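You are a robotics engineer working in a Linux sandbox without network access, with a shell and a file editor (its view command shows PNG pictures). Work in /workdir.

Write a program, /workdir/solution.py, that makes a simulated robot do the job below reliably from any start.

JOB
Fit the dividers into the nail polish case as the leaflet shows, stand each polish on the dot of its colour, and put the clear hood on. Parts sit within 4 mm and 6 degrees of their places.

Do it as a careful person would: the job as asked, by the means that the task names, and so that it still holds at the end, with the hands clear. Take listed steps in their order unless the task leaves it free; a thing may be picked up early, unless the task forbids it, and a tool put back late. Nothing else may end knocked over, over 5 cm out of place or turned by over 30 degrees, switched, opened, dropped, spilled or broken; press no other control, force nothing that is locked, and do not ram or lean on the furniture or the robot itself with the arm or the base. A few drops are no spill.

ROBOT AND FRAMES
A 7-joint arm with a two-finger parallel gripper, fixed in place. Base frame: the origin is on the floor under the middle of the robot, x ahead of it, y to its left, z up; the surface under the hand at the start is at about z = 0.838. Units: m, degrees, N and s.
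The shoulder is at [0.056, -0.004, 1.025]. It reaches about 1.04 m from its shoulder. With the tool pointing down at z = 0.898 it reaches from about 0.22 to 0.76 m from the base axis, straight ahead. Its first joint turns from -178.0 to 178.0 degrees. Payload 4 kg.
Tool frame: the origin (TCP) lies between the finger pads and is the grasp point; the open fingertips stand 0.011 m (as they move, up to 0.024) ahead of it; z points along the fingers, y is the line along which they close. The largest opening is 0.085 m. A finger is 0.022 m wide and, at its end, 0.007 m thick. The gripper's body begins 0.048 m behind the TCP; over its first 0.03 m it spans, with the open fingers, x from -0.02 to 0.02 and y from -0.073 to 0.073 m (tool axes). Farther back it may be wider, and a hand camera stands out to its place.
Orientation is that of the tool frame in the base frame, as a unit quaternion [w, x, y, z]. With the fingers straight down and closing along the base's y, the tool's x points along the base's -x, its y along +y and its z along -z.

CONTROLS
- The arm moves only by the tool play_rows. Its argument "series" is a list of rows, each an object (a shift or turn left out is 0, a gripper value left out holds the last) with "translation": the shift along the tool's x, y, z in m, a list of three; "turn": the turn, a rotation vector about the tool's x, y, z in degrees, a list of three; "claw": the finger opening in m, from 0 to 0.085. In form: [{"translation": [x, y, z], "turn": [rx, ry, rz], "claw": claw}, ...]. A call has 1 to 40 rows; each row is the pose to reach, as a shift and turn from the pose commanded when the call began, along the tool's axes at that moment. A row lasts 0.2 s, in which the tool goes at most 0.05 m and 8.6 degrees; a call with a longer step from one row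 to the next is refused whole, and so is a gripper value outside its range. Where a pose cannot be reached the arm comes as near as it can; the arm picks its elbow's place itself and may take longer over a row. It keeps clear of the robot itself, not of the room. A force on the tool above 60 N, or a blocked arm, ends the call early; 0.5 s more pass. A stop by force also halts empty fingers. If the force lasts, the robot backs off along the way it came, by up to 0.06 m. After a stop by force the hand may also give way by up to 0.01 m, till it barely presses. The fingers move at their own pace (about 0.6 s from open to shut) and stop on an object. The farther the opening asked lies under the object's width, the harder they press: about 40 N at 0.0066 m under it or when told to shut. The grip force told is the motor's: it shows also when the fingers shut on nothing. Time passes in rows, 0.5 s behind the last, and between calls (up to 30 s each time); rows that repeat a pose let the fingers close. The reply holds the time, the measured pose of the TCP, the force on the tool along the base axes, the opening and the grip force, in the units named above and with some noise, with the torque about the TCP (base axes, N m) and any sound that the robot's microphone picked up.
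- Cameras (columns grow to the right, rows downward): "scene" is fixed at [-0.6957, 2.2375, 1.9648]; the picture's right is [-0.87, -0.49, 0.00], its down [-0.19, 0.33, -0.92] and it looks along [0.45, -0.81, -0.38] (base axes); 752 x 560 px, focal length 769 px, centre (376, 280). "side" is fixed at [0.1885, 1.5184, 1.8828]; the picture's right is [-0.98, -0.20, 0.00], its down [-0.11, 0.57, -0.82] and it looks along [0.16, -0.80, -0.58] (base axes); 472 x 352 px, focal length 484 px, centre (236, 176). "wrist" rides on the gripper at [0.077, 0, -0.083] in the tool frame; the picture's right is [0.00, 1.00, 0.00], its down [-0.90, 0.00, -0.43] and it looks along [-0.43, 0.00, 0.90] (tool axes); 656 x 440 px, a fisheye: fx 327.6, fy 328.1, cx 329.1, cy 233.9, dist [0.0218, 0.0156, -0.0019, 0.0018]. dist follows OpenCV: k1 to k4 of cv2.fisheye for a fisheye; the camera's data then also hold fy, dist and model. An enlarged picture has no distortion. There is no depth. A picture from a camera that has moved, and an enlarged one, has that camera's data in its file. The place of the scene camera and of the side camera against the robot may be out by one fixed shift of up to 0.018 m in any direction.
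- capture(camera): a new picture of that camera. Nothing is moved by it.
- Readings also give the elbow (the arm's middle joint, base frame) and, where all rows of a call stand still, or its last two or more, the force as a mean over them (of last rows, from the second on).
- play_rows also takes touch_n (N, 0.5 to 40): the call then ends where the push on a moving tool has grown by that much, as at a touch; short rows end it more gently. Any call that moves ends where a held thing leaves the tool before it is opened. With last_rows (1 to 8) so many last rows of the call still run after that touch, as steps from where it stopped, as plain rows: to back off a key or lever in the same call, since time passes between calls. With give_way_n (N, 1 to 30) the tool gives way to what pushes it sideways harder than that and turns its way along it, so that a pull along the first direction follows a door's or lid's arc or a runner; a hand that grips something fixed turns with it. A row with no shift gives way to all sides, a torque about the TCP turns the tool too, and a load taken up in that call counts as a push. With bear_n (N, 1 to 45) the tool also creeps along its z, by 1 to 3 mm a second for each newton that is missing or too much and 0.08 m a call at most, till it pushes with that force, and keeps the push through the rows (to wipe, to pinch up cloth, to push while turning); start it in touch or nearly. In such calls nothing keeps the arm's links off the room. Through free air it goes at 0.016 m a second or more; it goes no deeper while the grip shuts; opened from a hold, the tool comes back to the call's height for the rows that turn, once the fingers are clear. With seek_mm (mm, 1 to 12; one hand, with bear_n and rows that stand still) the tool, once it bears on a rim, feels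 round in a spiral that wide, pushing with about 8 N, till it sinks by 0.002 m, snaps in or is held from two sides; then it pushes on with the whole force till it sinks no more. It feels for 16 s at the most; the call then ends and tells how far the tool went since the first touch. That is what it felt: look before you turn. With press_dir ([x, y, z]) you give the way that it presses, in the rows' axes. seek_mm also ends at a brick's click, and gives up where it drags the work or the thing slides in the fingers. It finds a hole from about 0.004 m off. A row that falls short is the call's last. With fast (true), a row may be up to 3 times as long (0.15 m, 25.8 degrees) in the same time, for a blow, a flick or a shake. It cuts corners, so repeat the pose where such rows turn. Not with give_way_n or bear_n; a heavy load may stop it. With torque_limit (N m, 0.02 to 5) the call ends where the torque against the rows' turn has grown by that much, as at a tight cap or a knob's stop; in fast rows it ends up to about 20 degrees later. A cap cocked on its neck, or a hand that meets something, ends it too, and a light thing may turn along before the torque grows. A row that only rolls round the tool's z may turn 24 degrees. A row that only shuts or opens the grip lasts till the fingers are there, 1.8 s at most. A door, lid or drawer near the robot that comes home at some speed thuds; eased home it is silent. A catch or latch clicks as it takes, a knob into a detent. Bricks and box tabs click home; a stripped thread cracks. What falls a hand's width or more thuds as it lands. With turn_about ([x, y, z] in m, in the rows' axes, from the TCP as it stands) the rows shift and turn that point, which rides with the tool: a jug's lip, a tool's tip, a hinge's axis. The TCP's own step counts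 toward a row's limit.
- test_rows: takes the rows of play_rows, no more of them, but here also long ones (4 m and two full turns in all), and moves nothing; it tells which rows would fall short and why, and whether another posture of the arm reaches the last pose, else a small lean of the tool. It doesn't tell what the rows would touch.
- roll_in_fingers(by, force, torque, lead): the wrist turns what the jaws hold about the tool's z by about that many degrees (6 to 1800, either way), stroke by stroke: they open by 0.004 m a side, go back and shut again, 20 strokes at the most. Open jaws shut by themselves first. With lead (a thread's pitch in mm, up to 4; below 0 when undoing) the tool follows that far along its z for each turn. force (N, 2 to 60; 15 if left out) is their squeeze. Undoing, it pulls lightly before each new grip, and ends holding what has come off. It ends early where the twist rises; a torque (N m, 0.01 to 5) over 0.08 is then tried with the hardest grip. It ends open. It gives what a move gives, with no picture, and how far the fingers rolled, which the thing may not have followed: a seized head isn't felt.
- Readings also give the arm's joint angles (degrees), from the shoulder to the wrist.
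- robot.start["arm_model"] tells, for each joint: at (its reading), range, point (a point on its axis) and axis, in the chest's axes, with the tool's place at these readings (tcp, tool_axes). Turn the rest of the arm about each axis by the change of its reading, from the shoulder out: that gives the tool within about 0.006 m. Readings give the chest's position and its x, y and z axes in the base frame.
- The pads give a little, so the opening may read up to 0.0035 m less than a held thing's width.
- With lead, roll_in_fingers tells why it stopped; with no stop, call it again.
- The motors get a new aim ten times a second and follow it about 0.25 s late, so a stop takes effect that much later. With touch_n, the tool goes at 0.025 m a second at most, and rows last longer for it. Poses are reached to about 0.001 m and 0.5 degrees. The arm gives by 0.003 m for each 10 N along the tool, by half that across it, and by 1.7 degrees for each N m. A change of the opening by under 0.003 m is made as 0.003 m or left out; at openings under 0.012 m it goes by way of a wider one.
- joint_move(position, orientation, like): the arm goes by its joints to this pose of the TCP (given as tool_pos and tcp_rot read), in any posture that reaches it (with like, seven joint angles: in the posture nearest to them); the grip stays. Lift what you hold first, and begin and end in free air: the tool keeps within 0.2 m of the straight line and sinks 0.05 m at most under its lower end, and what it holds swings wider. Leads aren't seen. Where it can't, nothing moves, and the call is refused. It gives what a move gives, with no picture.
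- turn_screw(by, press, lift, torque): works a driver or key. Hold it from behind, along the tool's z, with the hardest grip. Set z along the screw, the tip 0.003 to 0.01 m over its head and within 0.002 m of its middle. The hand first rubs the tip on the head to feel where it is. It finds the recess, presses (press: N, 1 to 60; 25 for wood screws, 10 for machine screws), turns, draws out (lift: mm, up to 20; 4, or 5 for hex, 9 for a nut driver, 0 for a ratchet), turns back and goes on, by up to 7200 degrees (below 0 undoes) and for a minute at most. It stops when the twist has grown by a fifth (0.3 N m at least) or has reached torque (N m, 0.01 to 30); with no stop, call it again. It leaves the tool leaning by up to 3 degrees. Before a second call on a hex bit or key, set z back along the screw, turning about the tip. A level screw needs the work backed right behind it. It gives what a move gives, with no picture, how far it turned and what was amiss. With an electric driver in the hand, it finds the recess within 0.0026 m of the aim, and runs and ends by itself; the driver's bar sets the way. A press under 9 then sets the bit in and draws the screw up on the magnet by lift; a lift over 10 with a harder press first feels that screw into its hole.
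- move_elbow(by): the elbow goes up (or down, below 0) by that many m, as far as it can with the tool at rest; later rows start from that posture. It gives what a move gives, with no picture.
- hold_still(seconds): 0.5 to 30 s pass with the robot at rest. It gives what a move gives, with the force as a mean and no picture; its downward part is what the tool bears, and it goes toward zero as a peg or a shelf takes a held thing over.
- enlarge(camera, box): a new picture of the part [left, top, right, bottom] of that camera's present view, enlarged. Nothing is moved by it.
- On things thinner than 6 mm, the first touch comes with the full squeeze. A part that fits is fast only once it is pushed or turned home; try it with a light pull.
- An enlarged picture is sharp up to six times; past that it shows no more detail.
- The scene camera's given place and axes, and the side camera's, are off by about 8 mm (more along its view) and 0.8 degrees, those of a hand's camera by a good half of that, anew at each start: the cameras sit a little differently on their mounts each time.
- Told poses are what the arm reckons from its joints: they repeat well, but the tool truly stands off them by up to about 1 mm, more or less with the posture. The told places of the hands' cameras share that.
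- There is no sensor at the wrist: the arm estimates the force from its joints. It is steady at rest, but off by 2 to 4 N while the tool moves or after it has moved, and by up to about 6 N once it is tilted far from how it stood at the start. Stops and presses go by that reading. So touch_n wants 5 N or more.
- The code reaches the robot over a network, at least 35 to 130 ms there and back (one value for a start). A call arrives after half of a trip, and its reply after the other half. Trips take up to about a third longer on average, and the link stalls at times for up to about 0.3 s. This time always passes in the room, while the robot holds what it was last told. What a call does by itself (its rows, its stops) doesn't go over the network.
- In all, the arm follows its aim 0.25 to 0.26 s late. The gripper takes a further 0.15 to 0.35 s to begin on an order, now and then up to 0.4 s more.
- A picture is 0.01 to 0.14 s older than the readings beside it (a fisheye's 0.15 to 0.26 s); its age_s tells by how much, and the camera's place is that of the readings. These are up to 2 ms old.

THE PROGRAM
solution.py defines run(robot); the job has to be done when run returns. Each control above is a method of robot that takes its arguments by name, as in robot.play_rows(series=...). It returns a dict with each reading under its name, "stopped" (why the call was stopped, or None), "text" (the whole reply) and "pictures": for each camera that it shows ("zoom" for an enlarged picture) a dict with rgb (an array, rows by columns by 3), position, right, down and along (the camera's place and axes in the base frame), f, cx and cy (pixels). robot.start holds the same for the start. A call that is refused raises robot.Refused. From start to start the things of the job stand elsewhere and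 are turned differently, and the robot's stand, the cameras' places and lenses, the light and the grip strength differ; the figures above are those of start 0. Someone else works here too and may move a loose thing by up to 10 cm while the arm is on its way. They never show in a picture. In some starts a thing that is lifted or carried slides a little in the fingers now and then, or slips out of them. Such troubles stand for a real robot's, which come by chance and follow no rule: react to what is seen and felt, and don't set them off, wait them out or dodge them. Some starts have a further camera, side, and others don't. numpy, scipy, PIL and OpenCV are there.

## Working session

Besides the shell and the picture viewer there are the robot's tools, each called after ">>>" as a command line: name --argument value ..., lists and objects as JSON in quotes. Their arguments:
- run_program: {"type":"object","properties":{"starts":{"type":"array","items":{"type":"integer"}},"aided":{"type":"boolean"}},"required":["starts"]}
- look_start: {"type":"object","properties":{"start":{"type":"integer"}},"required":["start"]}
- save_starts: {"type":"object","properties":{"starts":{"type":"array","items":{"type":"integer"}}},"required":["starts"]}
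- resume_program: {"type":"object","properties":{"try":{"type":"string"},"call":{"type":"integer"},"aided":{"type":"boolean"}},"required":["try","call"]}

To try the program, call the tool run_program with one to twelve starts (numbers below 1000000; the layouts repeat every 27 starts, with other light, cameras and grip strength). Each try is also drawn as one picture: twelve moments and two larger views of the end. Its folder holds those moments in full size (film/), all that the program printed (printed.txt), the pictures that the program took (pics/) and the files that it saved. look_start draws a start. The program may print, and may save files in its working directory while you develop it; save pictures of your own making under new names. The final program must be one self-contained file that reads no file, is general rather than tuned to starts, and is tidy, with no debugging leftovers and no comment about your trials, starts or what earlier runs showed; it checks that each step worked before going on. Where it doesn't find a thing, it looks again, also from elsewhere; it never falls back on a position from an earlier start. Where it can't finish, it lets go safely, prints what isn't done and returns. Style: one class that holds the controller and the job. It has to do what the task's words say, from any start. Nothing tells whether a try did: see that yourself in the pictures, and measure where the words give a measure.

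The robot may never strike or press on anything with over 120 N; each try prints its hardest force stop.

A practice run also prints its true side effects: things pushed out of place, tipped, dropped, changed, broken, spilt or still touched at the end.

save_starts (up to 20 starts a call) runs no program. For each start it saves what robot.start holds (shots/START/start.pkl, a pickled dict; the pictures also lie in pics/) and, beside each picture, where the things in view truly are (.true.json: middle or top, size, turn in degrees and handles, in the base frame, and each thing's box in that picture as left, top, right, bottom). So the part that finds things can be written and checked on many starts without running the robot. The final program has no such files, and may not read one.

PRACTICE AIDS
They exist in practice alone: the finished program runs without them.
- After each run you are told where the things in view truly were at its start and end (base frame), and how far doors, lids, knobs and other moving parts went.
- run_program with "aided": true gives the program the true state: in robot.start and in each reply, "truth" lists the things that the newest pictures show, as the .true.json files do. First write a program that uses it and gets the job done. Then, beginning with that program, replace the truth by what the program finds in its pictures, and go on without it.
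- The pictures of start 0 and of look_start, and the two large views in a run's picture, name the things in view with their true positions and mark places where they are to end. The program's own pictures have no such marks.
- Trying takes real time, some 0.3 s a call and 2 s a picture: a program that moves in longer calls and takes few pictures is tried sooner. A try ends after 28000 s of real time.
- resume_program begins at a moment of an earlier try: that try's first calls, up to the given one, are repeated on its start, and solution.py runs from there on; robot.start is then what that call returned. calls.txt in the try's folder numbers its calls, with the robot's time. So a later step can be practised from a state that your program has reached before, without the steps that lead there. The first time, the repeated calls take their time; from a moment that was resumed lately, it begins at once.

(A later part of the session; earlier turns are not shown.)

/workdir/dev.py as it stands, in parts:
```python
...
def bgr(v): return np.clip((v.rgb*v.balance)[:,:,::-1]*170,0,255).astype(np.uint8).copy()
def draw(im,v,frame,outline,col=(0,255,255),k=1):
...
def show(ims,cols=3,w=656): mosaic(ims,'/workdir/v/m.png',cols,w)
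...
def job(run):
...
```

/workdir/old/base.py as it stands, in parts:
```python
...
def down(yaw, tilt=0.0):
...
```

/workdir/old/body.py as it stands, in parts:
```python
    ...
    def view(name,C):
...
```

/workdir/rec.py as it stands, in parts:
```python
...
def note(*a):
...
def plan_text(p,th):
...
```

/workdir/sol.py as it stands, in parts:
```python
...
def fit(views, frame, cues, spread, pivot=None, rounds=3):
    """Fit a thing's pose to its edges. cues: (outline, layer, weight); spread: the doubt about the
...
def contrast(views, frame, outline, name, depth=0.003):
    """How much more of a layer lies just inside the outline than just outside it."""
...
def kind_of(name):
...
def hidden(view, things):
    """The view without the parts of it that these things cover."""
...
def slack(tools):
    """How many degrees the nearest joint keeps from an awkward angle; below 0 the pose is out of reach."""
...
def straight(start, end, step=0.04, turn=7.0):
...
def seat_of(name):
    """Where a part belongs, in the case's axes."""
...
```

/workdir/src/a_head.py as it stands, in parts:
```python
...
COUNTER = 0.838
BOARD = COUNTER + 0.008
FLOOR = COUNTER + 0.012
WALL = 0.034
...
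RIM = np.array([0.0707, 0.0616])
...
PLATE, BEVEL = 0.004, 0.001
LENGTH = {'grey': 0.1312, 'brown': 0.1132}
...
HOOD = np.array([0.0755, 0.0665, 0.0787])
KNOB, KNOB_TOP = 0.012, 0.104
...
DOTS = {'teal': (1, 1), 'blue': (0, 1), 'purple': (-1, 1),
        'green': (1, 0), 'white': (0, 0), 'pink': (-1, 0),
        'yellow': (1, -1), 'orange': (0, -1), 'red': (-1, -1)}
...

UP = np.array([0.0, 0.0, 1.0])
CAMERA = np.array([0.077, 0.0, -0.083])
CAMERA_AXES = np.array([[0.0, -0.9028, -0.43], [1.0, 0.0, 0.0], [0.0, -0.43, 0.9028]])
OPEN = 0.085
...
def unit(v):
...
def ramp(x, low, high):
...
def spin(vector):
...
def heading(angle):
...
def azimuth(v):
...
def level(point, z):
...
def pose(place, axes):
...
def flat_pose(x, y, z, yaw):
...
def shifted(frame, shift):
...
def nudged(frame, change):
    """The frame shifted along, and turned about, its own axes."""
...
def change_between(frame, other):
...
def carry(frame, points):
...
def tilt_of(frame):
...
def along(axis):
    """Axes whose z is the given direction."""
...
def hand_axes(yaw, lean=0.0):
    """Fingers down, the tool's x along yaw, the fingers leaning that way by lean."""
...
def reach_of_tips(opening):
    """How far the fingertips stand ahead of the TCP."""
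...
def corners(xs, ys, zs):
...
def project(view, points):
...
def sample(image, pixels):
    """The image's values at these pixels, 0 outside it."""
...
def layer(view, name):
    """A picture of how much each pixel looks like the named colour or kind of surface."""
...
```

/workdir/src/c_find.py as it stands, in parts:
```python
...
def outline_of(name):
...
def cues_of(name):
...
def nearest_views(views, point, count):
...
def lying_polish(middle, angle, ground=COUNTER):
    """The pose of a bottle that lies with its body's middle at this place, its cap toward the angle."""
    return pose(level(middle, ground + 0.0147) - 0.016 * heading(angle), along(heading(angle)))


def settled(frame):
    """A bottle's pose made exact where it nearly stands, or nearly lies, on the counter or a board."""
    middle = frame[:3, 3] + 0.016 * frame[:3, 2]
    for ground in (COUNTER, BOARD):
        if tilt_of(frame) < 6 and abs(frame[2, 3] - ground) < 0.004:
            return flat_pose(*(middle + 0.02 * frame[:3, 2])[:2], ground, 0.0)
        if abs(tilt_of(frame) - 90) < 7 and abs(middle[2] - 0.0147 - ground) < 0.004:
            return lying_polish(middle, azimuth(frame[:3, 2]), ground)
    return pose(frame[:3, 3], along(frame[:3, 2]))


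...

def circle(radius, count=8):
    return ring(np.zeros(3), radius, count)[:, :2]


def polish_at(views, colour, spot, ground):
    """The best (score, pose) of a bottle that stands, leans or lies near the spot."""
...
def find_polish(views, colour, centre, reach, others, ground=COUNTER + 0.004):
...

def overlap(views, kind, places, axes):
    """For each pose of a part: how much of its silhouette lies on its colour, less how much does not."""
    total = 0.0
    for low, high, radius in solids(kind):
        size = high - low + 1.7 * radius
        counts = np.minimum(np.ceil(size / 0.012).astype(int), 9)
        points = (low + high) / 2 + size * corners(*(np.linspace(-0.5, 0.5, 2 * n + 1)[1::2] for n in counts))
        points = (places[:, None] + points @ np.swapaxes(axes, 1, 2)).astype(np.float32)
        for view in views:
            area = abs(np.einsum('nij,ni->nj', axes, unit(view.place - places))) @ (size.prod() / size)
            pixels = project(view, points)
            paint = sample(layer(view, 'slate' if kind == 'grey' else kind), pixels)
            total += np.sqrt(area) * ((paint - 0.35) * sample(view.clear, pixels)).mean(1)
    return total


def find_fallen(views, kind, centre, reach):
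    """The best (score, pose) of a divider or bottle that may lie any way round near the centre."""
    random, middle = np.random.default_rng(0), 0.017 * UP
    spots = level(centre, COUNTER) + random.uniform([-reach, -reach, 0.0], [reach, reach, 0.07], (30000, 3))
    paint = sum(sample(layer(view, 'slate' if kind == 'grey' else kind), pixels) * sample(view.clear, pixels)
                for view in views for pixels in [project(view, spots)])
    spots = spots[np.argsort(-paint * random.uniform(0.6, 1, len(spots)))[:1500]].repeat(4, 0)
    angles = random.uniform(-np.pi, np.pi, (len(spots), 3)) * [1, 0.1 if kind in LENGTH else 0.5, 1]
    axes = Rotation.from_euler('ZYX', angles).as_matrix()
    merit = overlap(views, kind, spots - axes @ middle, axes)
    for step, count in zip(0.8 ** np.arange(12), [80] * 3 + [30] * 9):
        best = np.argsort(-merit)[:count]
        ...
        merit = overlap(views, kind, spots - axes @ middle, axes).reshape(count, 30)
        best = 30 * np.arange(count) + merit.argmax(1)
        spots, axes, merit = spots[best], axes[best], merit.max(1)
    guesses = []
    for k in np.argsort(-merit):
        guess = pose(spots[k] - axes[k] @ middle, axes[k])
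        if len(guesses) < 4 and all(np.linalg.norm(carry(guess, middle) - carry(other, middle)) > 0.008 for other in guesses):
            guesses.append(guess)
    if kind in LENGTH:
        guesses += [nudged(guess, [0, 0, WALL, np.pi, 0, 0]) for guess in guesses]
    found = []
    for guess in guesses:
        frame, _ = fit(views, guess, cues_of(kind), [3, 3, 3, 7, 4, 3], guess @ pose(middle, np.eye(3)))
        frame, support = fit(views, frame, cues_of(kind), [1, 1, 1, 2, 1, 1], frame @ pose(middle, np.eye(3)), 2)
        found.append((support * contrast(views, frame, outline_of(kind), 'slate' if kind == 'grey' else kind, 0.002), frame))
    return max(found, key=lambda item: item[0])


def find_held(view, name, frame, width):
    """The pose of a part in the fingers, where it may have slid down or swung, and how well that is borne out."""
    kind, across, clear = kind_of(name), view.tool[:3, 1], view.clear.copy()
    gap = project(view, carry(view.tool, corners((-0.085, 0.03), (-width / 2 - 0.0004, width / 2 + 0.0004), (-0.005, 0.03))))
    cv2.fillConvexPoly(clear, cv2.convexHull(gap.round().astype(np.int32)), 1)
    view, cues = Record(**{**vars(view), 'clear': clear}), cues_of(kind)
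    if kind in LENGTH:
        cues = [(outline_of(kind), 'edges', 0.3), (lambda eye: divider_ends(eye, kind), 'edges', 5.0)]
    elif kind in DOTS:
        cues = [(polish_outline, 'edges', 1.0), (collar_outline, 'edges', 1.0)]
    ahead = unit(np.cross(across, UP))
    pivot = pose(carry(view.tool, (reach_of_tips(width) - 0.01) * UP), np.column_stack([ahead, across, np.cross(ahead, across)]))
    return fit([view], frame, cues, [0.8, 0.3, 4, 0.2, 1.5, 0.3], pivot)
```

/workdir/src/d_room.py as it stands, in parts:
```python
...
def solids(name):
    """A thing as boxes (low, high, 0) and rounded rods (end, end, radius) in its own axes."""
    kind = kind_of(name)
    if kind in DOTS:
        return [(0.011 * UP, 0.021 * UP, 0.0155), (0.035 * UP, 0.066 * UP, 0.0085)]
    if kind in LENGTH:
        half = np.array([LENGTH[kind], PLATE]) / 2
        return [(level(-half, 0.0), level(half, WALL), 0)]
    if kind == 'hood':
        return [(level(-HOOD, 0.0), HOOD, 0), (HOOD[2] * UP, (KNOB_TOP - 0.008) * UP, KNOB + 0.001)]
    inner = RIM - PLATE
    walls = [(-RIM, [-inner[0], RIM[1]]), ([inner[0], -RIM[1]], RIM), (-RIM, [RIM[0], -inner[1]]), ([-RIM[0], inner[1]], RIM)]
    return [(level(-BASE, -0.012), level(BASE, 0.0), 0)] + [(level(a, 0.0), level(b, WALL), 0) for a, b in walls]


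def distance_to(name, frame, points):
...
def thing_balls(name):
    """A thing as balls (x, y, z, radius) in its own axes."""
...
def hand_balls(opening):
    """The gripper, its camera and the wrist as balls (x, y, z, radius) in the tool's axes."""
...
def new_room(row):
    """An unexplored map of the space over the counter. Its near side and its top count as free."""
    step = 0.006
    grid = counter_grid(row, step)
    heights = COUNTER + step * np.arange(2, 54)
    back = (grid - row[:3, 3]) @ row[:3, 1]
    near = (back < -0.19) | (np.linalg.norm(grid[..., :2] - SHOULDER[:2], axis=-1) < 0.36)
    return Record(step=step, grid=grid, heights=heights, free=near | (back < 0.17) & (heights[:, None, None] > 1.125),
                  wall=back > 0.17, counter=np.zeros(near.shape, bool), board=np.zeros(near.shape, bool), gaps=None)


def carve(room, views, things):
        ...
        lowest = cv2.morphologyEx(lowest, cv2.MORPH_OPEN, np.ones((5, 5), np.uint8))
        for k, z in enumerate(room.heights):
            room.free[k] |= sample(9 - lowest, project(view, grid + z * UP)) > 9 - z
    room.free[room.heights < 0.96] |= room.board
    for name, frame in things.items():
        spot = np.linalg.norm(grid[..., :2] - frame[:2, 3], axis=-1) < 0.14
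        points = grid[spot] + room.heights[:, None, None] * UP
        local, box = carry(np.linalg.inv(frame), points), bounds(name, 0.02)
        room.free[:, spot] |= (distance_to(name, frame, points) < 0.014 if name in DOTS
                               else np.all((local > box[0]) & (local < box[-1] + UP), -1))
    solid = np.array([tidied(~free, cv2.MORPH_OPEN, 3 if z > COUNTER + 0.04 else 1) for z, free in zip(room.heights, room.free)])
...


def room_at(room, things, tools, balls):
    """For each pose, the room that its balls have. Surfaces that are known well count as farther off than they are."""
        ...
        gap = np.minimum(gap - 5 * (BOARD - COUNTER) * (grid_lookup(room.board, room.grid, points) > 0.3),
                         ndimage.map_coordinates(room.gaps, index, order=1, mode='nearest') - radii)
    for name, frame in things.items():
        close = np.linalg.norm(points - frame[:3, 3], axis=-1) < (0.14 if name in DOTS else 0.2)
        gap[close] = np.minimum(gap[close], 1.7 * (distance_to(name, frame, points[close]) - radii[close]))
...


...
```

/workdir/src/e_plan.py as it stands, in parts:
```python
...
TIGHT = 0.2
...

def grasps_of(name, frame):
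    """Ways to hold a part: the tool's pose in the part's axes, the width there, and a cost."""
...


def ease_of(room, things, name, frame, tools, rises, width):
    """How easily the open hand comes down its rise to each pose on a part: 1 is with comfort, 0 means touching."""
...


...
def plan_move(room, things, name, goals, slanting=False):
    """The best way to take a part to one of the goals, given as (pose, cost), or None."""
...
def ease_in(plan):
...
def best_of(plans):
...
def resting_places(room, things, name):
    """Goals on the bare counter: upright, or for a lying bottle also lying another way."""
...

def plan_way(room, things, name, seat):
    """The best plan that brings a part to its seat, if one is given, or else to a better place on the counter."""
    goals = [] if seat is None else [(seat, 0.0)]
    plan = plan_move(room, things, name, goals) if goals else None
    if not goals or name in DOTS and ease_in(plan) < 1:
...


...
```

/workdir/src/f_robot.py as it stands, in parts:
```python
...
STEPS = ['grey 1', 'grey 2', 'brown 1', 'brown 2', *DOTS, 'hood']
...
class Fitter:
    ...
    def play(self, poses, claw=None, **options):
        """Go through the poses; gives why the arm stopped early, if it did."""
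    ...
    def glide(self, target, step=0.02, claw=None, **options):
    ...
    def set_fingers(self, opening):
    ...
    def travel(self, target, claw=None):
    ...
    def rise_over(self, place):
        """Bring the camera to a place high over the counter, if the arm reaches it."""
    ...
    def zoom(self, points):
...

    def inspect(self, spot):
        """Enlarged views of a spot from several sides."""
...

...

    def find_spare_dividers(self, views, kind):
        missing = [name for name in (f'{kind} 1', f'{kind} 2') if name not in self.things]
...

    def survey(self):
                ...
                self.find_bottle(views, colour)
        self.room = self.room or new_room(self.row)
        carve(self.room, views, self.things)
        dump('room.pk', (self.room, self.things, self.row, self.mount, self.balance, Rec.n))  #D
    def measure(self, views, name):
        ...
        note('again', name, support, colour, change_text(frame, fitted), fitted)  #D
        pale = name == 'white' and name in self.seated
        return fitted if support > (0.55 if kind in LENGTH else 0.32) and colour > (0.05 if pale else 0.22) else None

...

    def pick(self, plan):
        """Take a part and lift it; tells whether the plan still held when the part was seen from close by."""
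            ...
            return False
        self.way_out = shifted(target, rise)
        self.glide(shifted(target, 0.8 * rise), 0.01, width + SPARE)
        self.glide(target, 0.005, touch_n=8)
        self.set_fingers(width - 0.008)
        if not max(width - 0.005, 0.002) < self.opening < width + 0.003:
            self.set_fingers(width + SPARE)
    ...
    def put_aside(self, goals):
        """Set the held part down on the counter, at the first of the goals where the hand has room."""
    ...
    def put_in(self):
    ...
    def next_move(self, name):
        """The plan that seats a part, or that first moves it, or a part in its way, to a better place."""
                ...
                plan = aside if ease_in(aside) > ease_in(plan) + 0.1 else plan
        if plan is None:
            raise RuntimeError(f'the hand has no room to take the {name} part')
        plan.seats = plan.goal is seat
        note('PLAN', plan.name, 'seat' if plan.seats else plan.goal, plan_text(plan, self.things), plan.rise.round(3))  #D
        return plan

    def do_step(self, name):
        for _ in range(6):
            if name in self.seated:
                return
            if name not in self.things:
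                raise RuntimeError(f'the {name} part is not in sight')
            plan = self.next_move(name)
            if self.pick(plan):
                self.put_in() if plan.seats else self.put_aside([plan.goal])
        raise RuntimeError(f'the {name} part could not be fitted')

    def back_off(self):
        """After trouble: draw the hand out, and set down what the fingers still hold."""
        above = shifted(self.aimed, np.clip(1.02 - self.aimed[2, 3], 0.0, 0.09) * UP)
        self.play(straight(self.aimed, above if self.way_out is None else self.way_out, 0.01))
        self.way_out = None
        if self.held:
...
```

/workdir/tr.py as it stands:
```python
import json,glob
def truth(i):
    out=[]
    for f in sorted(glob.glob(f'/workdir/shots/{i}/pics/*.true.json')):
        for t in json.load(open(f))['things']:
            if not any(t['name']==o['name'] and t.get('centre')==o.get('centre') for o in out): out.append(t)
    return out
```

```bash
cd /workdir && python3 - <<'E'
s=open('src/c_find.py').read()
s=s.replace('''def find_fallen(views, kind, centre, reach):
    """The best (score, pose) of a divider or bottle that may lie any way round near the centre."""
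    random, middle = np.random.default_rng(0), 0.017 * UP
''','''def find_fallen(whole_views, kind, centre, reach, others):
    """The best (score, pose) of a divider or bottle that may lie any way round near the centre."""
    random, middle = np.random.default_rng(0), 0.017 * UP
    views = [hidden(view, {name: frame for name, frame in others.items() if kind_of(name) == kind}) for view in whole_views]
''')
s=s.replace('''        frame, _ = fit(views, guess, cues_of(kind), [3, 3, 3, 7, 4, 3], guess @ pose(middle, np.eye(3)))
        frame, support = fit(views, frame,''','''        frame, _ = fit(whole_views, guess, cues_of(kind), [3, 3, 3, 7, 4, 3], guess @ pose(middle, np.eye(3)))
        frame, support = fit(whole_views, frame,''')
open('src/c_find.py','w').write(s)
E
cat > t48.py <<'E'
from dev import *
ims=[]
for s,name in ((110,'orange'),(117,'teal'),(118,'green'),(110,'white'),(110,'pink'),(110,'red'),(117,'white'),(118,'white'),(108,'grey')):
    J=job(f'021_start{s}'); L=open(f'runs/021_start{s}/log.txt').read().splitlines()
    n=int([l for l in L if 'LOST' in l][-1][1:].split(']')[0])
    T=[t for _,_,r in J.R for t in r.get('truth',[]) if t['name']==(f'{name} nail polish' if name!='grey' else 'long grey divider')]
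    T=T[-1] if name!='grey' else [t for t in T if t['tilt']>20][-1]; c=np.array(T['centre'])
    ks=[k for k in range(n+1,len(J.R)) if J.R[k][0]=='enlarge'][:4]; Z=[J.view(k) for k in ks[:3]]
    case=J.th['case']; t=time.time()
    sc,f=find_fallen(Z,name,case[:3,3],.09,{k:v for k,v in J.th.items()})
    print(s,name,'%.2f'%sc,((carry(f,(.036 if name!='grey' else .017)*UP)-c)*1e3).round(1),'tilt %.0f/%d'%(tilt_of(f),T['tilt']),'t %.1f'%(time.time()-t),end=' cells ')
    if name!='grey':
        for cell in DOTS:
            g,sup=fit(Z,case@seat_of(cell),cues_of(name),[3,3,.05,.01,.01,.01]); print('%.2f/%.2f'%(sup,contrast(Z,g,polish_outline,name)),end=' ')
    print()
    ims+=[draw(bgr(v),v,f,outline_of(name)) for v in Z[1:2]]
show(ims,5,390)
E
OMP_NUM_THREADS=1 python3 t48.py
```

```text
110 orange 0.31 [  0.6   2.3 -24.3] tilt 174/0 t 1.3 cells 0.28/-0.01 0.23/-0.05 0.26/-0.01 0.24/-0.02 0.27/-0.07 0.31/0.00 0.29/-0.02 0.42/0.61 0.16/-0.03 
117 teal 0.39 [-1.6 -1.   2.2] tilt 0/0 t 1.5 cells 0.15/0.22 0.50/0.69 0.10/-0.06 0.12/0.00 0.16/0.00 0.12/0.00 0.13/0.00 0.15/0.00 0.13/0.00 
118 green 0.68 [-0.4 -0.8  0.1] tilt 76/79 t 1.1 cells 0.26/-0.05 0.25/-0.07 0.27/0.00 0.21/0.17 0.27/0.34 0.13/0.00 0.12/-0.00 0.23/0.26 0.15/0.00 
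110 white 0.04 [-49.4 -28.9 -14.5] tilt 99/0 t 1.5 cells 0.27/-0.03 0.26/-0.05 0.26/-0.04 0.24/-0.13 0.59/0.34 0.30/-0.15 0.26/-0.09 0.24/-0.03 0.19/-0.16 
110 pink 0.06 [ -3.3  -6.3 -41.1] tilt 175/0 t 1.0 cells 0.26/-0.02 0.23/-0.00 0.25/-0.10 0.24/0.00 0.29/0.00 0.62/0.68 0.26/0.00 0.30/-0.00 0.25/0.00 
110 red 0.09 [ 54.7 -65.  -11.8] tilt 9/0 t 0.9 cells 0.26/-0.00 0.23/-0.01 0.26/-0.00 0.24/-0.01 0.27/-0.02 0.31/-0.02 0.26/-0.03 0.39/-0.05 0.24/0.19 
117 white 0.08 [ -55.1 -367.9  -46.8] tilt 162/0 t 1.1 cells 0.19/-0.08 0.27/-0.07 0.17/0.09 0.25/0.07 0.21/0.13 0.17/-0.11 0.19/-0.04 0.14/-0.02 0.20/-0.18 
118 white 0.04 [ 160.2 -210.7  -22.8] tilt 81/0 t 1.4 cells 0.30/-0.01 0.23/-0.09 0.29/-0.09 0.19/0.07 0.15/-0.04 0.17/-0.06 0.20/-0.00 0.17/-0.08 0.19/-0.16 
108 grey 0.38 [ 1.9 -1.1 -1.4] tilt 78/88 t 2.0 cells 
```

View /workdir/v/m.png

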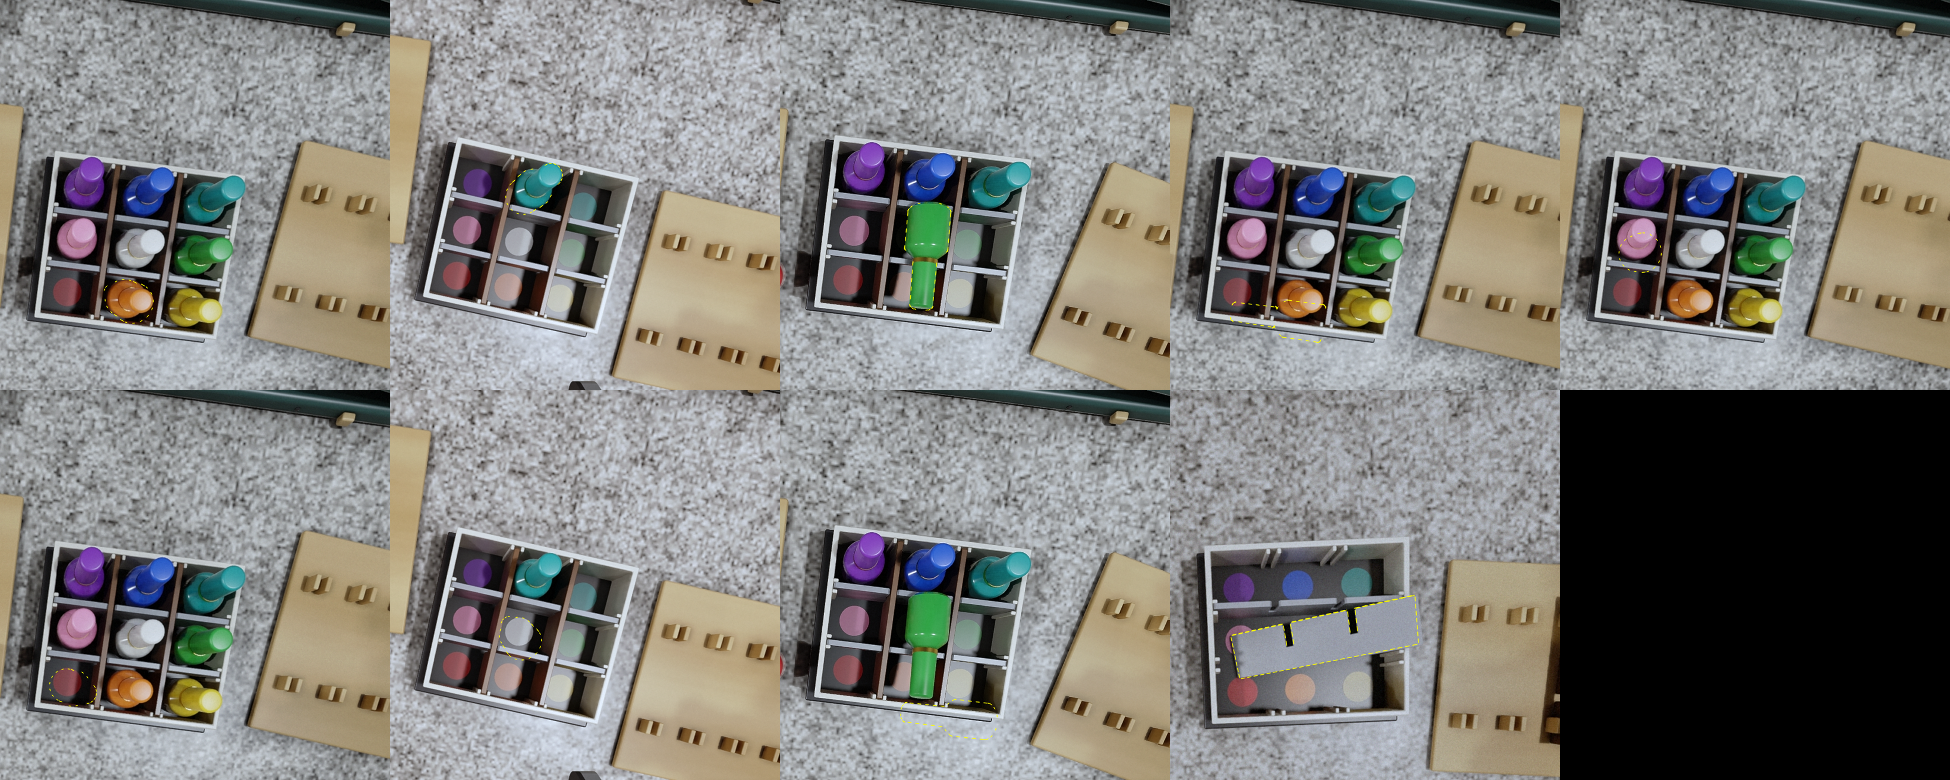

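```bash
cd /workdir && cp -r src src_ctx4_before && grep -h "\] grey \[\|\] brown \[" runs/02[01]*/log.txt | cut -d' ' -f2-5 | sort | uniq | awk '{printf "%s; ", $0}' | cut -c1-1500; python3 - <<'E'
import re
def sub(f,a,b,n=1):
    s=open(f).read(); assert s.count(a)>=1,(f,a); open(f,'w').write(s.replace(a,b) if n==0 else s.replace(a,b,n))
# ---- finding
f='src/c_find.py'
s=open(f).read()
a=s.index('def overlap('); b=s.index('def find_held(')
s=s[:a]+'''def painted(view, kind, points):
    """Above 0 where the view shows a fallen part's colour at the points, below 0 where it shows another."""
    pixels = project(view, points)
    return (sample(layer(view, 'slate' if kind == 'grey' else kind), pixels) - 0.35) * sample(view.clear, pixels)


def overlap(views, kind, middles, axes):
    """For each pose of a part: how much of its silhouette lies on its colour, less how much does not."""
    total = 0.0
    for low, high, radius in solids(kind):
        size = high - low + 1.7 * radius
        spans = [np.linspace(-0.5, 0.5, 2 * min(int(side / 0.012), 8) + 3)[1::2] * side for side in size]
        points = middles[:, None] + ((low + high) / 2 - MIDDLE + corners(*spans)) @ np.swapaxes(axes, 1, 2)
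        for view in views:
            area = abs(np.einsum('nij,ni->nj', axes, unit(view.place - middles))) @ (size.prod() / size)
            total += np.sqrt(area) * painted(view, kind, points).mean(1)
    return total


def guess_fallen(views, kind, centre, reach):
    """Rough poses, the best first, of a divider or bottle that may lie any way round near the centre."""
    random = np.random.default_rng(0)
    middles = level(centre, COUNTER) + random.uniform([-reach, -reach, 0.0], [reach, reach, 0.09], (30000, 3))
    paint = sum(painted(view, kind, middles) + 0.35 for view in views) * random.uniform(0.6, 1, len(middles))
    middles = middles[np.argsort(-paint)[:1500]].repeat(4, 0)
    angles = random.uniform(-np.pi, np.pi, (len(middles), 3)) * [1, 0.1 if kind in LENGTH else 0.5, 1]
    axes = Rotation.from_euler('ZYX', angles).as_matrix()
    merit = overlap(views, kind, middles, axes)
    for step, count in zip(0.8 ** np.arange(12), [80] * 3 + [30] * 9):
        parents = np.argsort(-merit)[:count].repeat(30)
        sway = step * random.standard_normal((len(parents), 6)) * random.uniform(0, 1, (len(parents), 1))
        sway[::30] = 0
        middles = middles[parents] + 0.012 * sway[:, :3]
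        axes = axes[parents] @ Rotation.from_rotvec(sway[:, 3:] * ([0.7, 0.25, 0.25] if kind in LENGTH else 0.7)).as_matrix()
        merit = overlap(views, kind, middles, axes) - (middles[:, 2] < COUNTER)
        best = 30 * np.arange(count) + merit.reshape(count, 30).argmax(1)
        middles, axes, merit = middles[best], axes[best], merit[best]
    kept = []
    for k in np.argsort(-merit):
        if all(np.linalg.norm(middles[k] - middles[other]) > 0.008 for other in kept):
            kept.append(k)
    return [pose(middles[k] - axes[k] @ MIDDLE, axes[k]) for k in kept[:4]]


def find_fallen(views, kind, centre, reach, others):
    """The best (score, pose) of a divider or bottle in any pose near the centre, also upright in a cell of the case."""
    masked = [hidden(view, {name: frame for name, frame in others.items() if kind_of(name) == kind}) for view in views]
    guesses, balls, found = guess_fallen(masked, kind, centre, reach), thing_balls(kind), []

    def judged(frame, spreads):
        for spread in spreads:
            frame, support = fit(views, frame, cues_of(kind), spread, frame @ pose(MIDDLE, np.eye(3)))
        points = carry(frame, balls[:, :3])
        gaps = np.min([points[:, 2] - COUNTER] + [distance_to(*other, points) for other in others.items()], 0) - balls[:, 3]
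        colour = contrast(masked, frame, outline_of(kind), 'slate' if kind == 'grey' else kind, 0.002)
        return support * colour * ramp(gaps.min(), -0.01, -0.005), frame

    if kind in LENGTH:
        guesses += [nudged(guess, [0, 0, WALL, np.pi, 0, 0]) for guess in guesses]
    elif np.linalg.norm(others['case'][:2, 3] - centre[:2]) < reach:
        found = [judged(others['case'] @ seat_of(cell), [[3, 3, 0.05, 0.01, 0.01, 0.01]]) for cell in DOTS]
    found = [(1.5 * score, frame) for score, frame in found]
    found += [judged(guess, [[3, 3, 3, 7, 4, 3], [1, 1, 1, 2, 1, 1]]) for guess in guesses]
    return max(found, key=lambda item: item[0])


'''+s[b:]
a=s.index('def settled('); b=s.index('def circle(')
s=s[:a]+'''def settled(kind, frame):
    """A part's pose made exact where it nearly lies, or a bottle nearly stands, on the counter, a board or the case's floor."""
    middle = carry(frame, MIDDLE)
    for ground in (COUNTER, BOARD, FLOOR):
        if kind in LENGTH:
            if abs(frame[2, 1]) > 0.99 and abs(middle[2] - PLATE / 2 - ground) < 0.0025:
                long_side, face = heading(azimuth(frame[:3, 0])), np.sign(frame[2, 1]) * UP
                axes = np.column_stack([long_side, face, np.cross(long_side, face)])
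                return pose(level(middle, ground + PLATE / 2) - axes @ MIDDLE, axes)
        elif tilt_of(frame) < 6 and abs(frame[2, 3] - ground) < 0.0039:
            return flat_pose(*(middle + 0.02 * frame[:3, 2])[:2], ground, 0.0)
        elif abs(tilt_of(frame) - 90) < 7 and abs(middle[2] - 0.0147 - ground) < 0.004:
            return lying_polish(middle, azimuth(frame[:3, 2]), ground)
    return frame if kind in LENGTH else pose(frame[:3, 3], along(frame[:3, 2]))


def has_fallen(name, frame):
    """Whether a part is a divider that stands neither in the rack, nor in the case, nor on the counter."""
    return kind_of(name) in LENGTH and (tilt_of(frame) > 3 or frame[2, 3] > FLOOR + 0.002)


def doubt_about(name, frame):
    """How far a resting part may be from its known pose, in mm and degrees along and about its own axes."""
    if has_fallen(name, frame):
        return [1.5, 0.5, 1.5, 0.05, 1.5, 0.05] if abs(frame[2, 1]) > 0.9999 else [1.5, 1.5, 1.5, 3, 1.5, 1.5]
    if name not in DOTS:
        return [3, 3, 0.3, 0.1, 0.1, 2] if name == 'hood' else [0.7, 2, 0.05, 1, 0.05, 1.5]
    if tilt_of(frame) < 1:
        return [3, 3, 0.05, 0.01, 0.01, 0.01]
    return [3, 0.3, 4, 0.3, 5, 0.01] if abs(tilt_of(frame) - 90) < 0.1 else [2, 2, 2, 4, 4, 0.01]


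'''+s[b:]
s=s.replace("ground + 0.0147) - 0.016 * heading(angle)","ground + 0.0147) - MIDDLE[2] * heading(angle)")
s=s.replace("    if kind in LENGTH:\n        cues = [(outline_of(kind), 'edges', 0.3)","    if width == PLATE:\n        cues = [(outline_of(kind), 'edges', 0.3)")
open(f,'w').write(s)
sub('src/a_head.py',"UP = np.array([0.0, 0.0, 1.0])\n","UP = np.array([0.0, 0.0, 1.0])\nMIDDLE = WALL / 2 * UP\n")
# ---- room
f='src/d_room.py'
sub(f,"    inner = RIM - PLATE\n","""    if kind == 'rack':
        return [(np.array([x - 0.005, -0.008, 0.0]), np.array([x + 0.005, 0.008, 0.012]), 0) for x in (-0.04, 0.04)]
    if kind == 'bump':
        return [(np.array([-0.011, -0.004, 0.0]), np.array([0.011, 0.004, 0.003]), 0)]
    inner = RIM - PLATE
""")
sub(f,"board=np.zeros(near.shape, bool), gaps=None)","board=np.zeros(near.shape, bool), gaps=None, fixed={})")
sub(f,"(distance_to(name, frame, points) < 0.014 if name in DOTS\n","(distance_to(name, frame, points) < 0.014 if name in DOTS or tilt_of(frame) > 5\n")
sub(f,"""                         ndimage.map_coordinates(room.gaps, index, order=1, mode='nearest') - radii)
""","""                         ndimage.map_coordinates(room.gaps, index, order=1, mode='nearest') - radii)
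        things = {**room.fixed, **things}
""")
# ---- planning
f='src/e_plan.py'
s=open(f).read()
a=s.index('def grasps_of('); b=s.index('def ease_of(')
s=s[:a]+'''def grasp_at(point, width, inset, axes, cost, dip=0.0):
    """A way to hold a part, with the fingertips by inset beyond a point of it; they go on by dip till they touch down."""
    return Record(tool=pose(point - (reach_of_tips(width) - inset) * axes[:, 2], axes), width=width, cost=cost, dip=dip)


def grasps_of(name, frame):
    """Ways to hold a part, with the tool's pose in the part's axes."""
    def leaning(lean, yaw=0):
        return hand_axes(np.radians(yaw), np.radians(lean))

    if name == 'hood':
        return [grasp_at((KNOB_TOP - 0.009) * UP, 2 * KNOB, 0.010 - abs(lean) / 7000, leaning(lean, yaw), 0.0)
                for yaw in range(0, 180, 15) for lean in range(-40, 41, 10)]
    if has_fallen(name, frame):
        by_faces = [grasp_at(np.array([x, 0, WALL]), PLATE, inset, leaning(lean), 40 * abs(x) - 60 * inset, 0.0015)
                    for x in (-0.04, 0.0, 0.04) for lean in range(-30, 31, 10) for inset in (0.018, 0.013, 0.008)]
        return by_faces + [grasp_at(MIDDLE + [x, 0, 0], WALL, 0.0, spin([np.pi / 2, 0, 0]) @ leaning(0, yaw), 30 * abs(x), 0.002)
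                           for x in np.linspace(-0.05, 0.05, 11) for yaw in (0, 180)]
    if name not in DOTS:
        return [grasp_at((WALL - 0.008) * UP, PLATE, inset, leaning(lean), -60 * inset)
                for lean in range(-30, 31, 5) for inset in (0.014, 0.009)]
    widest = 45 if tilt_of(frame) < 10 else 130
    grasps = [grasp_at(height * UP, width, inset, leaning(lean), cost - 60 * inset) for lean in range(-widest, widest + 1, 5)
              for height, width, cost in ((0.058, 0.016, 0.0), (0.016, 0.0296, 0.3)) for inset in (0.010, 0.007, 0.004)]
    if tilt_of(frame) > 45:
        grasps += [grasp_at(0.007 * UP, 0.0296, 0.005, leaning(side * lean), 0.6) for side in (-1, 1) for lean in range(115, 181, 5)]
    return grasps


'''+s[b:]
a=s.index('def plan_way(')
s=s[:a]+'''def ledges_of(hood):
    """Poses in which a divider lies flat on the hood, its top edge standing out so far that its faces can be pinched."""
    outs = [heading(k * np.pi / 2) for k in range(4)]
    return [hood @ pose(out * (abs(out) @ HOOD + 0.013 - WALL) + (HOOD[2] + PLATE / 2) * UP,
                        np.column_stack([np.cross(UP, out), UP, out])) for out in outs]


def plan_rescue(room, things, name, seat):
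    """The next move for a fallen divider: by its faces to its seat, else by its edges onto the hood,
    which may first have to go to a place with room beside it."""
    def onward(there):
        return plan_move(room, there, name, [(seat, 0.0)], slanting=True)

    plan = onward(things)
    if ease_in(plan) > 0.45 or 'hood' not in things:
        return plan
    for hood, _ in [(things['hood'], 0.0)] + resting_places(room, things, 'hood'):
        there = {**things, 'hood': hood}
        nexts = [(ledge, onward({**there, name: ledge})) for ledge in ledges_of(hood)]
        laying = plan_move(room, there, name, [(ledge, -then.merit) for ledge, then in nexts if ease_in(then) > 0.6], slanting=True)
        if laying and hood is not things['hood']:
            laying = plan_move(room, things, 'hood', [(hood, 0.0)])
        if ease_in(laying) > max(ease_in(plan), 0.3):
            return laying
    return plan


def plan_shove(room, things, name):
    """The best way to slide a fallen divider lengthwise into the open with the shut fingers, or None."""
    frame, others = things[name], {other: place for other, place in things.items() if other != name}
    half, balls, plans = LENGTH[kind_of(name)] / 2, thing_balls(name), []
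    for sign, length in product((-1, 1), (0.03, 0.06, 0.1)):
        way = sign * heading(azimuth(frame[:3, 0]))
        slid = np.array([shifted(frame, part * length * way + 0.008 * UP) for part in np.linspace(0, 1, 8)])
        gaps, ending = room_at(room, others, slid, balls), carry(np.linalg.inv(room.row), slid[-1, :3, 3])
        if gaps.min() < min(gaps[0], 0.0) - 0.004 or ending[1] < -0.2:
            continue
        for height, yaw in product((0.005, 0.011, 0.017, 0.023, 0.029), np.arange(4) * np.pi / 2):
            end = carry(frame, np.array([-sign * half, 0.0, height]))
            start = pose(end - 0.02 * way + reach_of_tips(0.0) * UP, hand_axes(azimuth(way) + yaw))
            tools = np.array([shifted(start, part * shift) for shift in (0.09 * UP, (length + 0.01) * way) for part in np.linspace(0, 1, 9)])
            ease = min(slack(tools).min() / 6, room_at(room, others, tools, hand_balls(0.0)).min() / 0.01, 1.0)
            plans.append(Record(start=start, shift=(length + 0.01) * way, ease=ease,
                                merit=ease + 8 * length + 10 * min(gaps[-1], 0.03) - 20 * abs(height - WALL / 2)))
    return best_of([plan for plan in plans if plan.ease > TIGHT])


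'''+s[a:]
s=s.replace('''    goals = [] if seat is None else [(seat, 0.0)]
''','''    if has_fallen(name, things[name]):
        return plan_rescue(room, things, name, seat)
    goals = [] if seat is None else [(seat, 0.0)]
''')
open(f,'w').write(s)
sub('src/d_room.py',"return Record(step=step, grid=grid,","return Record(row=row, step=step, grid=grid,")
# ---- robot
f='src/f_robot.py'
s=open(f).read()
a=s.index('    def inspect('); b=s.index('    def find_spare_dividers(')
s=s[:a]+'''    def inspect(self, spot, reach):
        """Enlarged views of a spot from several sides."""
        x, y, _ = carry(np.linalg.inv(self.row), spot)
        eyes = np.clip([[x - 0.09, y - 0.1, 0], [x + 0.09, y - 0.1, 0], [x, y + 0.03, 0]], [-0.5, -0.22, 0], [0.5, 0.07, 0])
        box = level(spot, FLOOR) + corners((-reach, reach), (-reach, reach), (0, 0.05))
        return [self.zoom(box) for eye in carry(self.row, eyes) if self.rise_over(eye)]

    def on_counter(self, frame):
        x, y, _ = carry(np.linalg.inv(self.row), frame[:3, 3])
        return abs(x) < 0.62 and -0.36 < y < 0.3

    def find_bottle(self, views, colour):
        found = [item for item in find_polish(views, colour, self.row[:3, 3], 0.6, self.things) if self.on_counter(item[1])]
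        for score, frame in found[:6]:
            note('candidate', colour, score, frame)  #D
            if score > 0.05 and (score < 0.3 or colour == 'white'):
                spot = carry(frame, 0.03 * UP)
                close = self.inspect(spot, 0.06)
                score, frame = polish_at(close, colour, carry(frame, MIDDLE), COUNTER + 0.004) if close else (0.0, None)
                note('  inspected', score, frame)  #D
            if score > 0.15:
                self.things[colour] = settled(colour, frame)
                return

    def find_near(self, name, spot):
        """Look closely for a part that may lie any way round near a spot; tells whether it is there."""
        close = self.inspect(spot, 0.1)
        score, frame = find_fallen(close, kind_of(name), spot, 0.09, self.things) if close else (0.0, None)
        note('near', name, spot.round(3), score, frame)  #D
        if score > 0.18:
            self.things[name] = settled(kind_of(name), frame)
        return score > 0.18

    def find_stray(self, views, name):
        """Look for a part that is not where such parts rest: wherever the views hint at it, in the case and in the rack."""
        found = [find_fallen(nearest_views(views, centre, 5), kind_of(name), centre, 0.2, self.things)
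                 for centre in carry(self.row, corners((-0.3, 0.0, 0.3), (-0.06,), (0.0,))) if nearest_views(views, centre, 5)]
        note('stray', name, [(round(float(score), 2), frame[:3, 3].round(3)) for score, frame in found])  #D
        score, frame = max(found, key=lambda item: item[0])
        spots = [carry(frame, MIDDLE)] * int(score > 0.08) + [self.things['case'][:3, 3], carry(self.row, np.array([0.17, 0.0, 0.0]))]
        any(self.find_near(name, spot) for spot in spots)

'''+s[b:]
s=s.replace('''        self.room = self.room or new_room(self.row)
''','''        for name in [name for name in STEPS[:-1] if name not in self.things][:2]:
            self.find_stray(views, name)
        if self.room is None:
            self.room = new_room(self.row)
            self.room.fixed = {f'rack {name}': self.things[name] for name in STEPS[:4] if name in self.things}
        self.room.fixed = {name: frame for name, frame in self.room.fixed.items() if kind_of(name) == 'rack'}
''')
s=s.replace('''        pale = name == 'white' and name in self.seated
        return fitted if support > (0.55 if kind in LENGTH else 0.32) and colour > (0.05 if pale else 0.22) else None''',
'''        pale = name == 'white' and distance_to('case', self.things['case'], carry(frame, MIDDLE)) < 0.025
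        least = 0.55 if kind in LENGTH and not has_fallen(name, frame) else 0.32
        return fitted if support > least and colour > (0.05 if pale else 0.22) else None''')
s=s.replace('''        self.glide(target, 0.005, touch_n=8)
        self.set_fingers(width - 0.008)
''','''        if self.play(straight(self.aimed, nudged(target, [0, 0, plan.grasp.dip, 0, 0, 0]), 0.005), touch_n=8):
            if change_between(self.tool, target)[2] > 0.0015:
                self.note_bump()
                self.glide(self.way_out, 0.01)
                return False
        self.set_fingers(width - 0.008)
''')
s=s.replace('''    def pick(self, plan):''','''    def note_bump(self):
        """Remember that the fingertips met something here."""
        for side in (-1, 1):
            tip = [0, side * (self.opening / 2 + 0.004), reach_of_tips(self.opening), 0, 0, 0]
            self.room.fixed[f'bump {len(self.room.fixed)}'] = nudged(self.tool, tip)
        note('BUMP', self.tool)  #D

    def shove(self, name):
        """Slide a fallen divider to where the fingers can get at it."""
        plan = plan_shove(self.room, self.things, name)
        if plan is None:
            raise RuntimeError(f'the fingers cannot get at the {name} part')
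        note('SHOVE', name, plan.start, plan.shift.round(3), plan.ease)  #D
        self.travel(shifted(plan.start, 0.09 * UP), 0.0)
        self.glide(shifted(plan.start, 0.05 * UP), 0.01)
        if self.play(straight(self.aimed, shifted(plan.start, -0.001 * UP), 0.005), touch_n=7):
            self.note_bump()
        elif self.play(straight(self.aimed, shifted(self.aimed, plan.shift), 0.005), touch_n=10):
            self.note_bump()
        spot = carry(self.things.pop(name), MIDDLE) + level(self.tool[:3, 3] - plan.start[:3, 3], 0.0)
        self.glide(shifted(self.aimed, -0.004 * unit(plan.shift)))
        self.glide(shifted(self.aimed, 0.09 * UP), 0.01)
        self.find_near(name, spot)

    def pick(self, plan):''')
s=s.replace('''        if plan is None:
            raise RuntimeError(f'the hand has no room to take the {name} part')
        plan.seats = plan.goal is seat
        note('PLAN', plan.name, 'seat' if plan.seats else plan.goal, plan_text(plan, self.things), plan.rise.round(3))  #D
        return plan
''','''        if plan:
            plan.seats = plan.goal is seat
            note('PLAN', plan.name, 'seat' if plan.seats else plan.goal, plan_text(plan, self.things), plan.rise.round(3))  #D
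        return plan
''')
a=s.index('    def do_step('); b=s.index('    def back_off(')
s=s[:a]+'''    def do_step(self, name):
        for _ in range(10):
            if name not in self.things:
                raise RuntimeError(f'the {name} part is not in sight')
            if name in self.seated:
                return
            plan = self.next_move(name)
            if plan is None and has_fallen(name, self.things[name]):
                self.shove(name)
            elif plan is None:
                raise RuntimeError(f'the hand has no room to take the {name} part')
            elif self.pick(plan):
                self.put_in() if plan.seats else self.put_aside([plan.goal])
        raise RuntimeError(f'the {name} part could not be fitted')

'''+s[b:]
s=s.replace("        self.way_out = shifted(target, rise)\n        self.glide(shifted(target, 0.8 * rise)","        self.way_out = shifted(target, rise)\n        self.glide(shifted(target, 0.8 * rise)")
s=s.replace('''                self.glide(self.way_out, 0.01)
                return False''','''                self.glide(self.way_out, 0.01)
                self.way_out = None
                return False''')
open(f,'w').write(s)
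E
cat > t49.py <<'E'
from dev import *
cases=[('019_start81',123,'grey'),('019_start82',172,'grey'),('019_start82',178,'brown'),('019_start84',132,'grey'),('019_start86',185,'grey'),('019_start87',135,'brown'),('019_start88',140,'brown')]
exec(open('rec.py').read().split('class Rec')[0])
for run,n,kind in cases:
    J=job(run); L=open(f'runs/{run}/log.txt').read().splitlines()
    T=eval([l for l in L if l.startswith(f'[{n}] INSPECT')][0].split('INSPECT ')[1]); c=np.array(T['centre'])
    things,seated=pickle.load(open(f'runs/{run}/end.pk','rb'))
    Z=[J.view(k) for k in range(n+1,len(J.R)) if J.R[k][0]=='enlarge'][:3]
    room=J.room; room.row=J.row; room.fixed={f'rack {k}':J.th[k] for k in STEPS[:4]}
    name=[k for k in STEPS[:4] if k not in things and kind_of(k)==kind][0]
    s,f=find_fallen(Z,kind,c+.02,.09,things); things[name]=settled(kind,f); t=time.time()
    print(run,name,'%.2f'%s,((carry(f,MIDDLE)-c)*1e3).round(1),'tilt %.0f/%d'%(tilt_of(f),T['tilt']),end=' -> ')
    seat=things['case']@seat_of(name)
    for _ in range(4):
        p=plan_way(room,things,name,seat)
        if p is None:
            p=plan_shove(room,things,name); print('shove',p and (p.shift.round(3),round(p.ease,2)),end='; ')
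            if p is None: break
            things[name]=shifted(things[name],p.shift*.9); continue
        print(p.name,'seat' if p.goal is seat else p.goal[:3,3].round(3),plan_text(p,things),'x%.0f'%(carry(p.grasp.tool,.02*UP)[0]*1e3),end='; ')
        if p.goal is seat: break
        things[p.name]=p.goal
    print('t %.0f'%(time.time()-t),flush=True)
E
echo; OMP_NUM_THREADS=1 python3 t49.py
```

```text
brown [0.16, 0.15, 0.11,; brown [0.57, 0.51, 0.14,; brown [0.58, 0.35, 0.09]; brown [0.58, 0.45, 0.09]; brown [0.6, 0.57]; brown [0.62, 0.59, 0.08,; brown [0.69, 0.12, 0.1,; brown [0.69, 0.14, 0.1,; brown [0.69, 0.37]; brown [0.69, 0.68, 0.1]; brown [0.71, 0.67]; brown [0.71, 0.69, 0.12]; brown [0.72, 0.5, 0.14]; brown [0.72, 0.66, 0.36,; brown [0.72, 0.7, 0.12,; brown [0.74, 0.49, 0.12]; brown [0.75, 0.1]; brown [0.75, 0.52, 0.16]; brown [0.77, 0.32, 0.09]; brown [0.77, 0.47, 0.15,; brown [0.77, 0.62, 0.1,; brown [0.78, 0.66, 0.11,; brown [0.79, 0.65, 0.32]; brown [0.82, 0.48, 0.34]; brown [0.83, 0.65, 0.33,; brown [0.86, 0.1]; grey [0.14]; grey [0.17]; grey [0.18, 0.11, 0.08,; grey [0.68, 0.59, 0.3,; grey [0.73, 0.58, 0.28]; grey [0.77, 0.76, 0.13]; grey [0.8, 0.59, 0.37,; grey [0.84, 0.75, 0.2]; grey [0.87, 0.87, 0.41]; grey [0.89, 0.77, 0.14,; grey [0.91, 0.68, 0.18]; grey [0.91, 0.77]; grey [0.93, 0.65, 0.17]; grey [0.93, 0.88, 0.47]; grey [0.95, 0.55, 0.14]; grey [0.96, 0.79, 0.14]; grey [0.96, 0.83, 0.14]; grey [0.96, 0.91, 0.17]; grey [0.96, 0.92]; 

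019_start81 grey 1 0.10 [-8.5  2.1 24.5] tilt 162/7 -> shove (array([-0.109,  0.016,  0.   ]), 1.0); shove (array([ 0.109, -0.016, -0.   ]), 1.0); shove (array([-0.109,  0.016,  0.   ]), 1.0); shove (array([ 0.109, -0.016, -0.   ]), 1.0); t 62
019_start82 grey 2 0.47 [1.1 0.4 0.4] tilt 93/90 -> grey 2 [0.401 0.133 0.919] m28.5 e0.34 w34 lean 4>0 q7 13>20 x0; grey 2 seat m14.9 e0.85 w4 lean 90>0 q7 -84>-84 x0; t 5
019_start82 brown 1 0.45 [1.4 0.2 0.1] tilt 30/32 -> shove None; t 12
019_start84 grey 1 0.49 [ 0.5 -0.4  1.9] tilt 93/90 -> shove (array([0.071, 0.084, 0.   ]), 1.0); grey 1 [0.573 0.138 0.926] m18.8 e0.33 w34 lean 0>0 q7 4>124 x20; grey 1 seat m14.9 e0.85 w4 lean 90>0 q7 -81>82 x0; t 11
019_start86 grey 1 0.47 [0.3 0.6 0.5] tilt 92/91 -> grey 1 [ 0.5   -0.313  0.927] m25.7 e0.34 w34 lean 16>0 q7 44>134 x30; grey 1 seat m14.9 e0.85 w4 lean 90>0 q7 85>84 x0; t 5
019_start87 brown 1 0.20 [ 0.7 -1.  -3.2] tilt 37/31 -> shove (array([-0.074, -0.081,  0.   ]), 1.0); brown 1 seat m18.3 e0.89 w4 lean 42>20 q7 66>4 x1; t 16
019_start88 brown 1 0.20 [-12.6  -1.1  -3.1] tilt 171/10 -> shove (array([-0.11 , -0.006,  0.   ]), 1.0); shove (array([ 0.11 ,  0.006, -0.   ]), 1.0); shove (array([-0.11 , -0.006,  0.   ]), 1.0); shove (array([ 0.11 ,  0.006, -0.   ]), 1.0); t 35
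```

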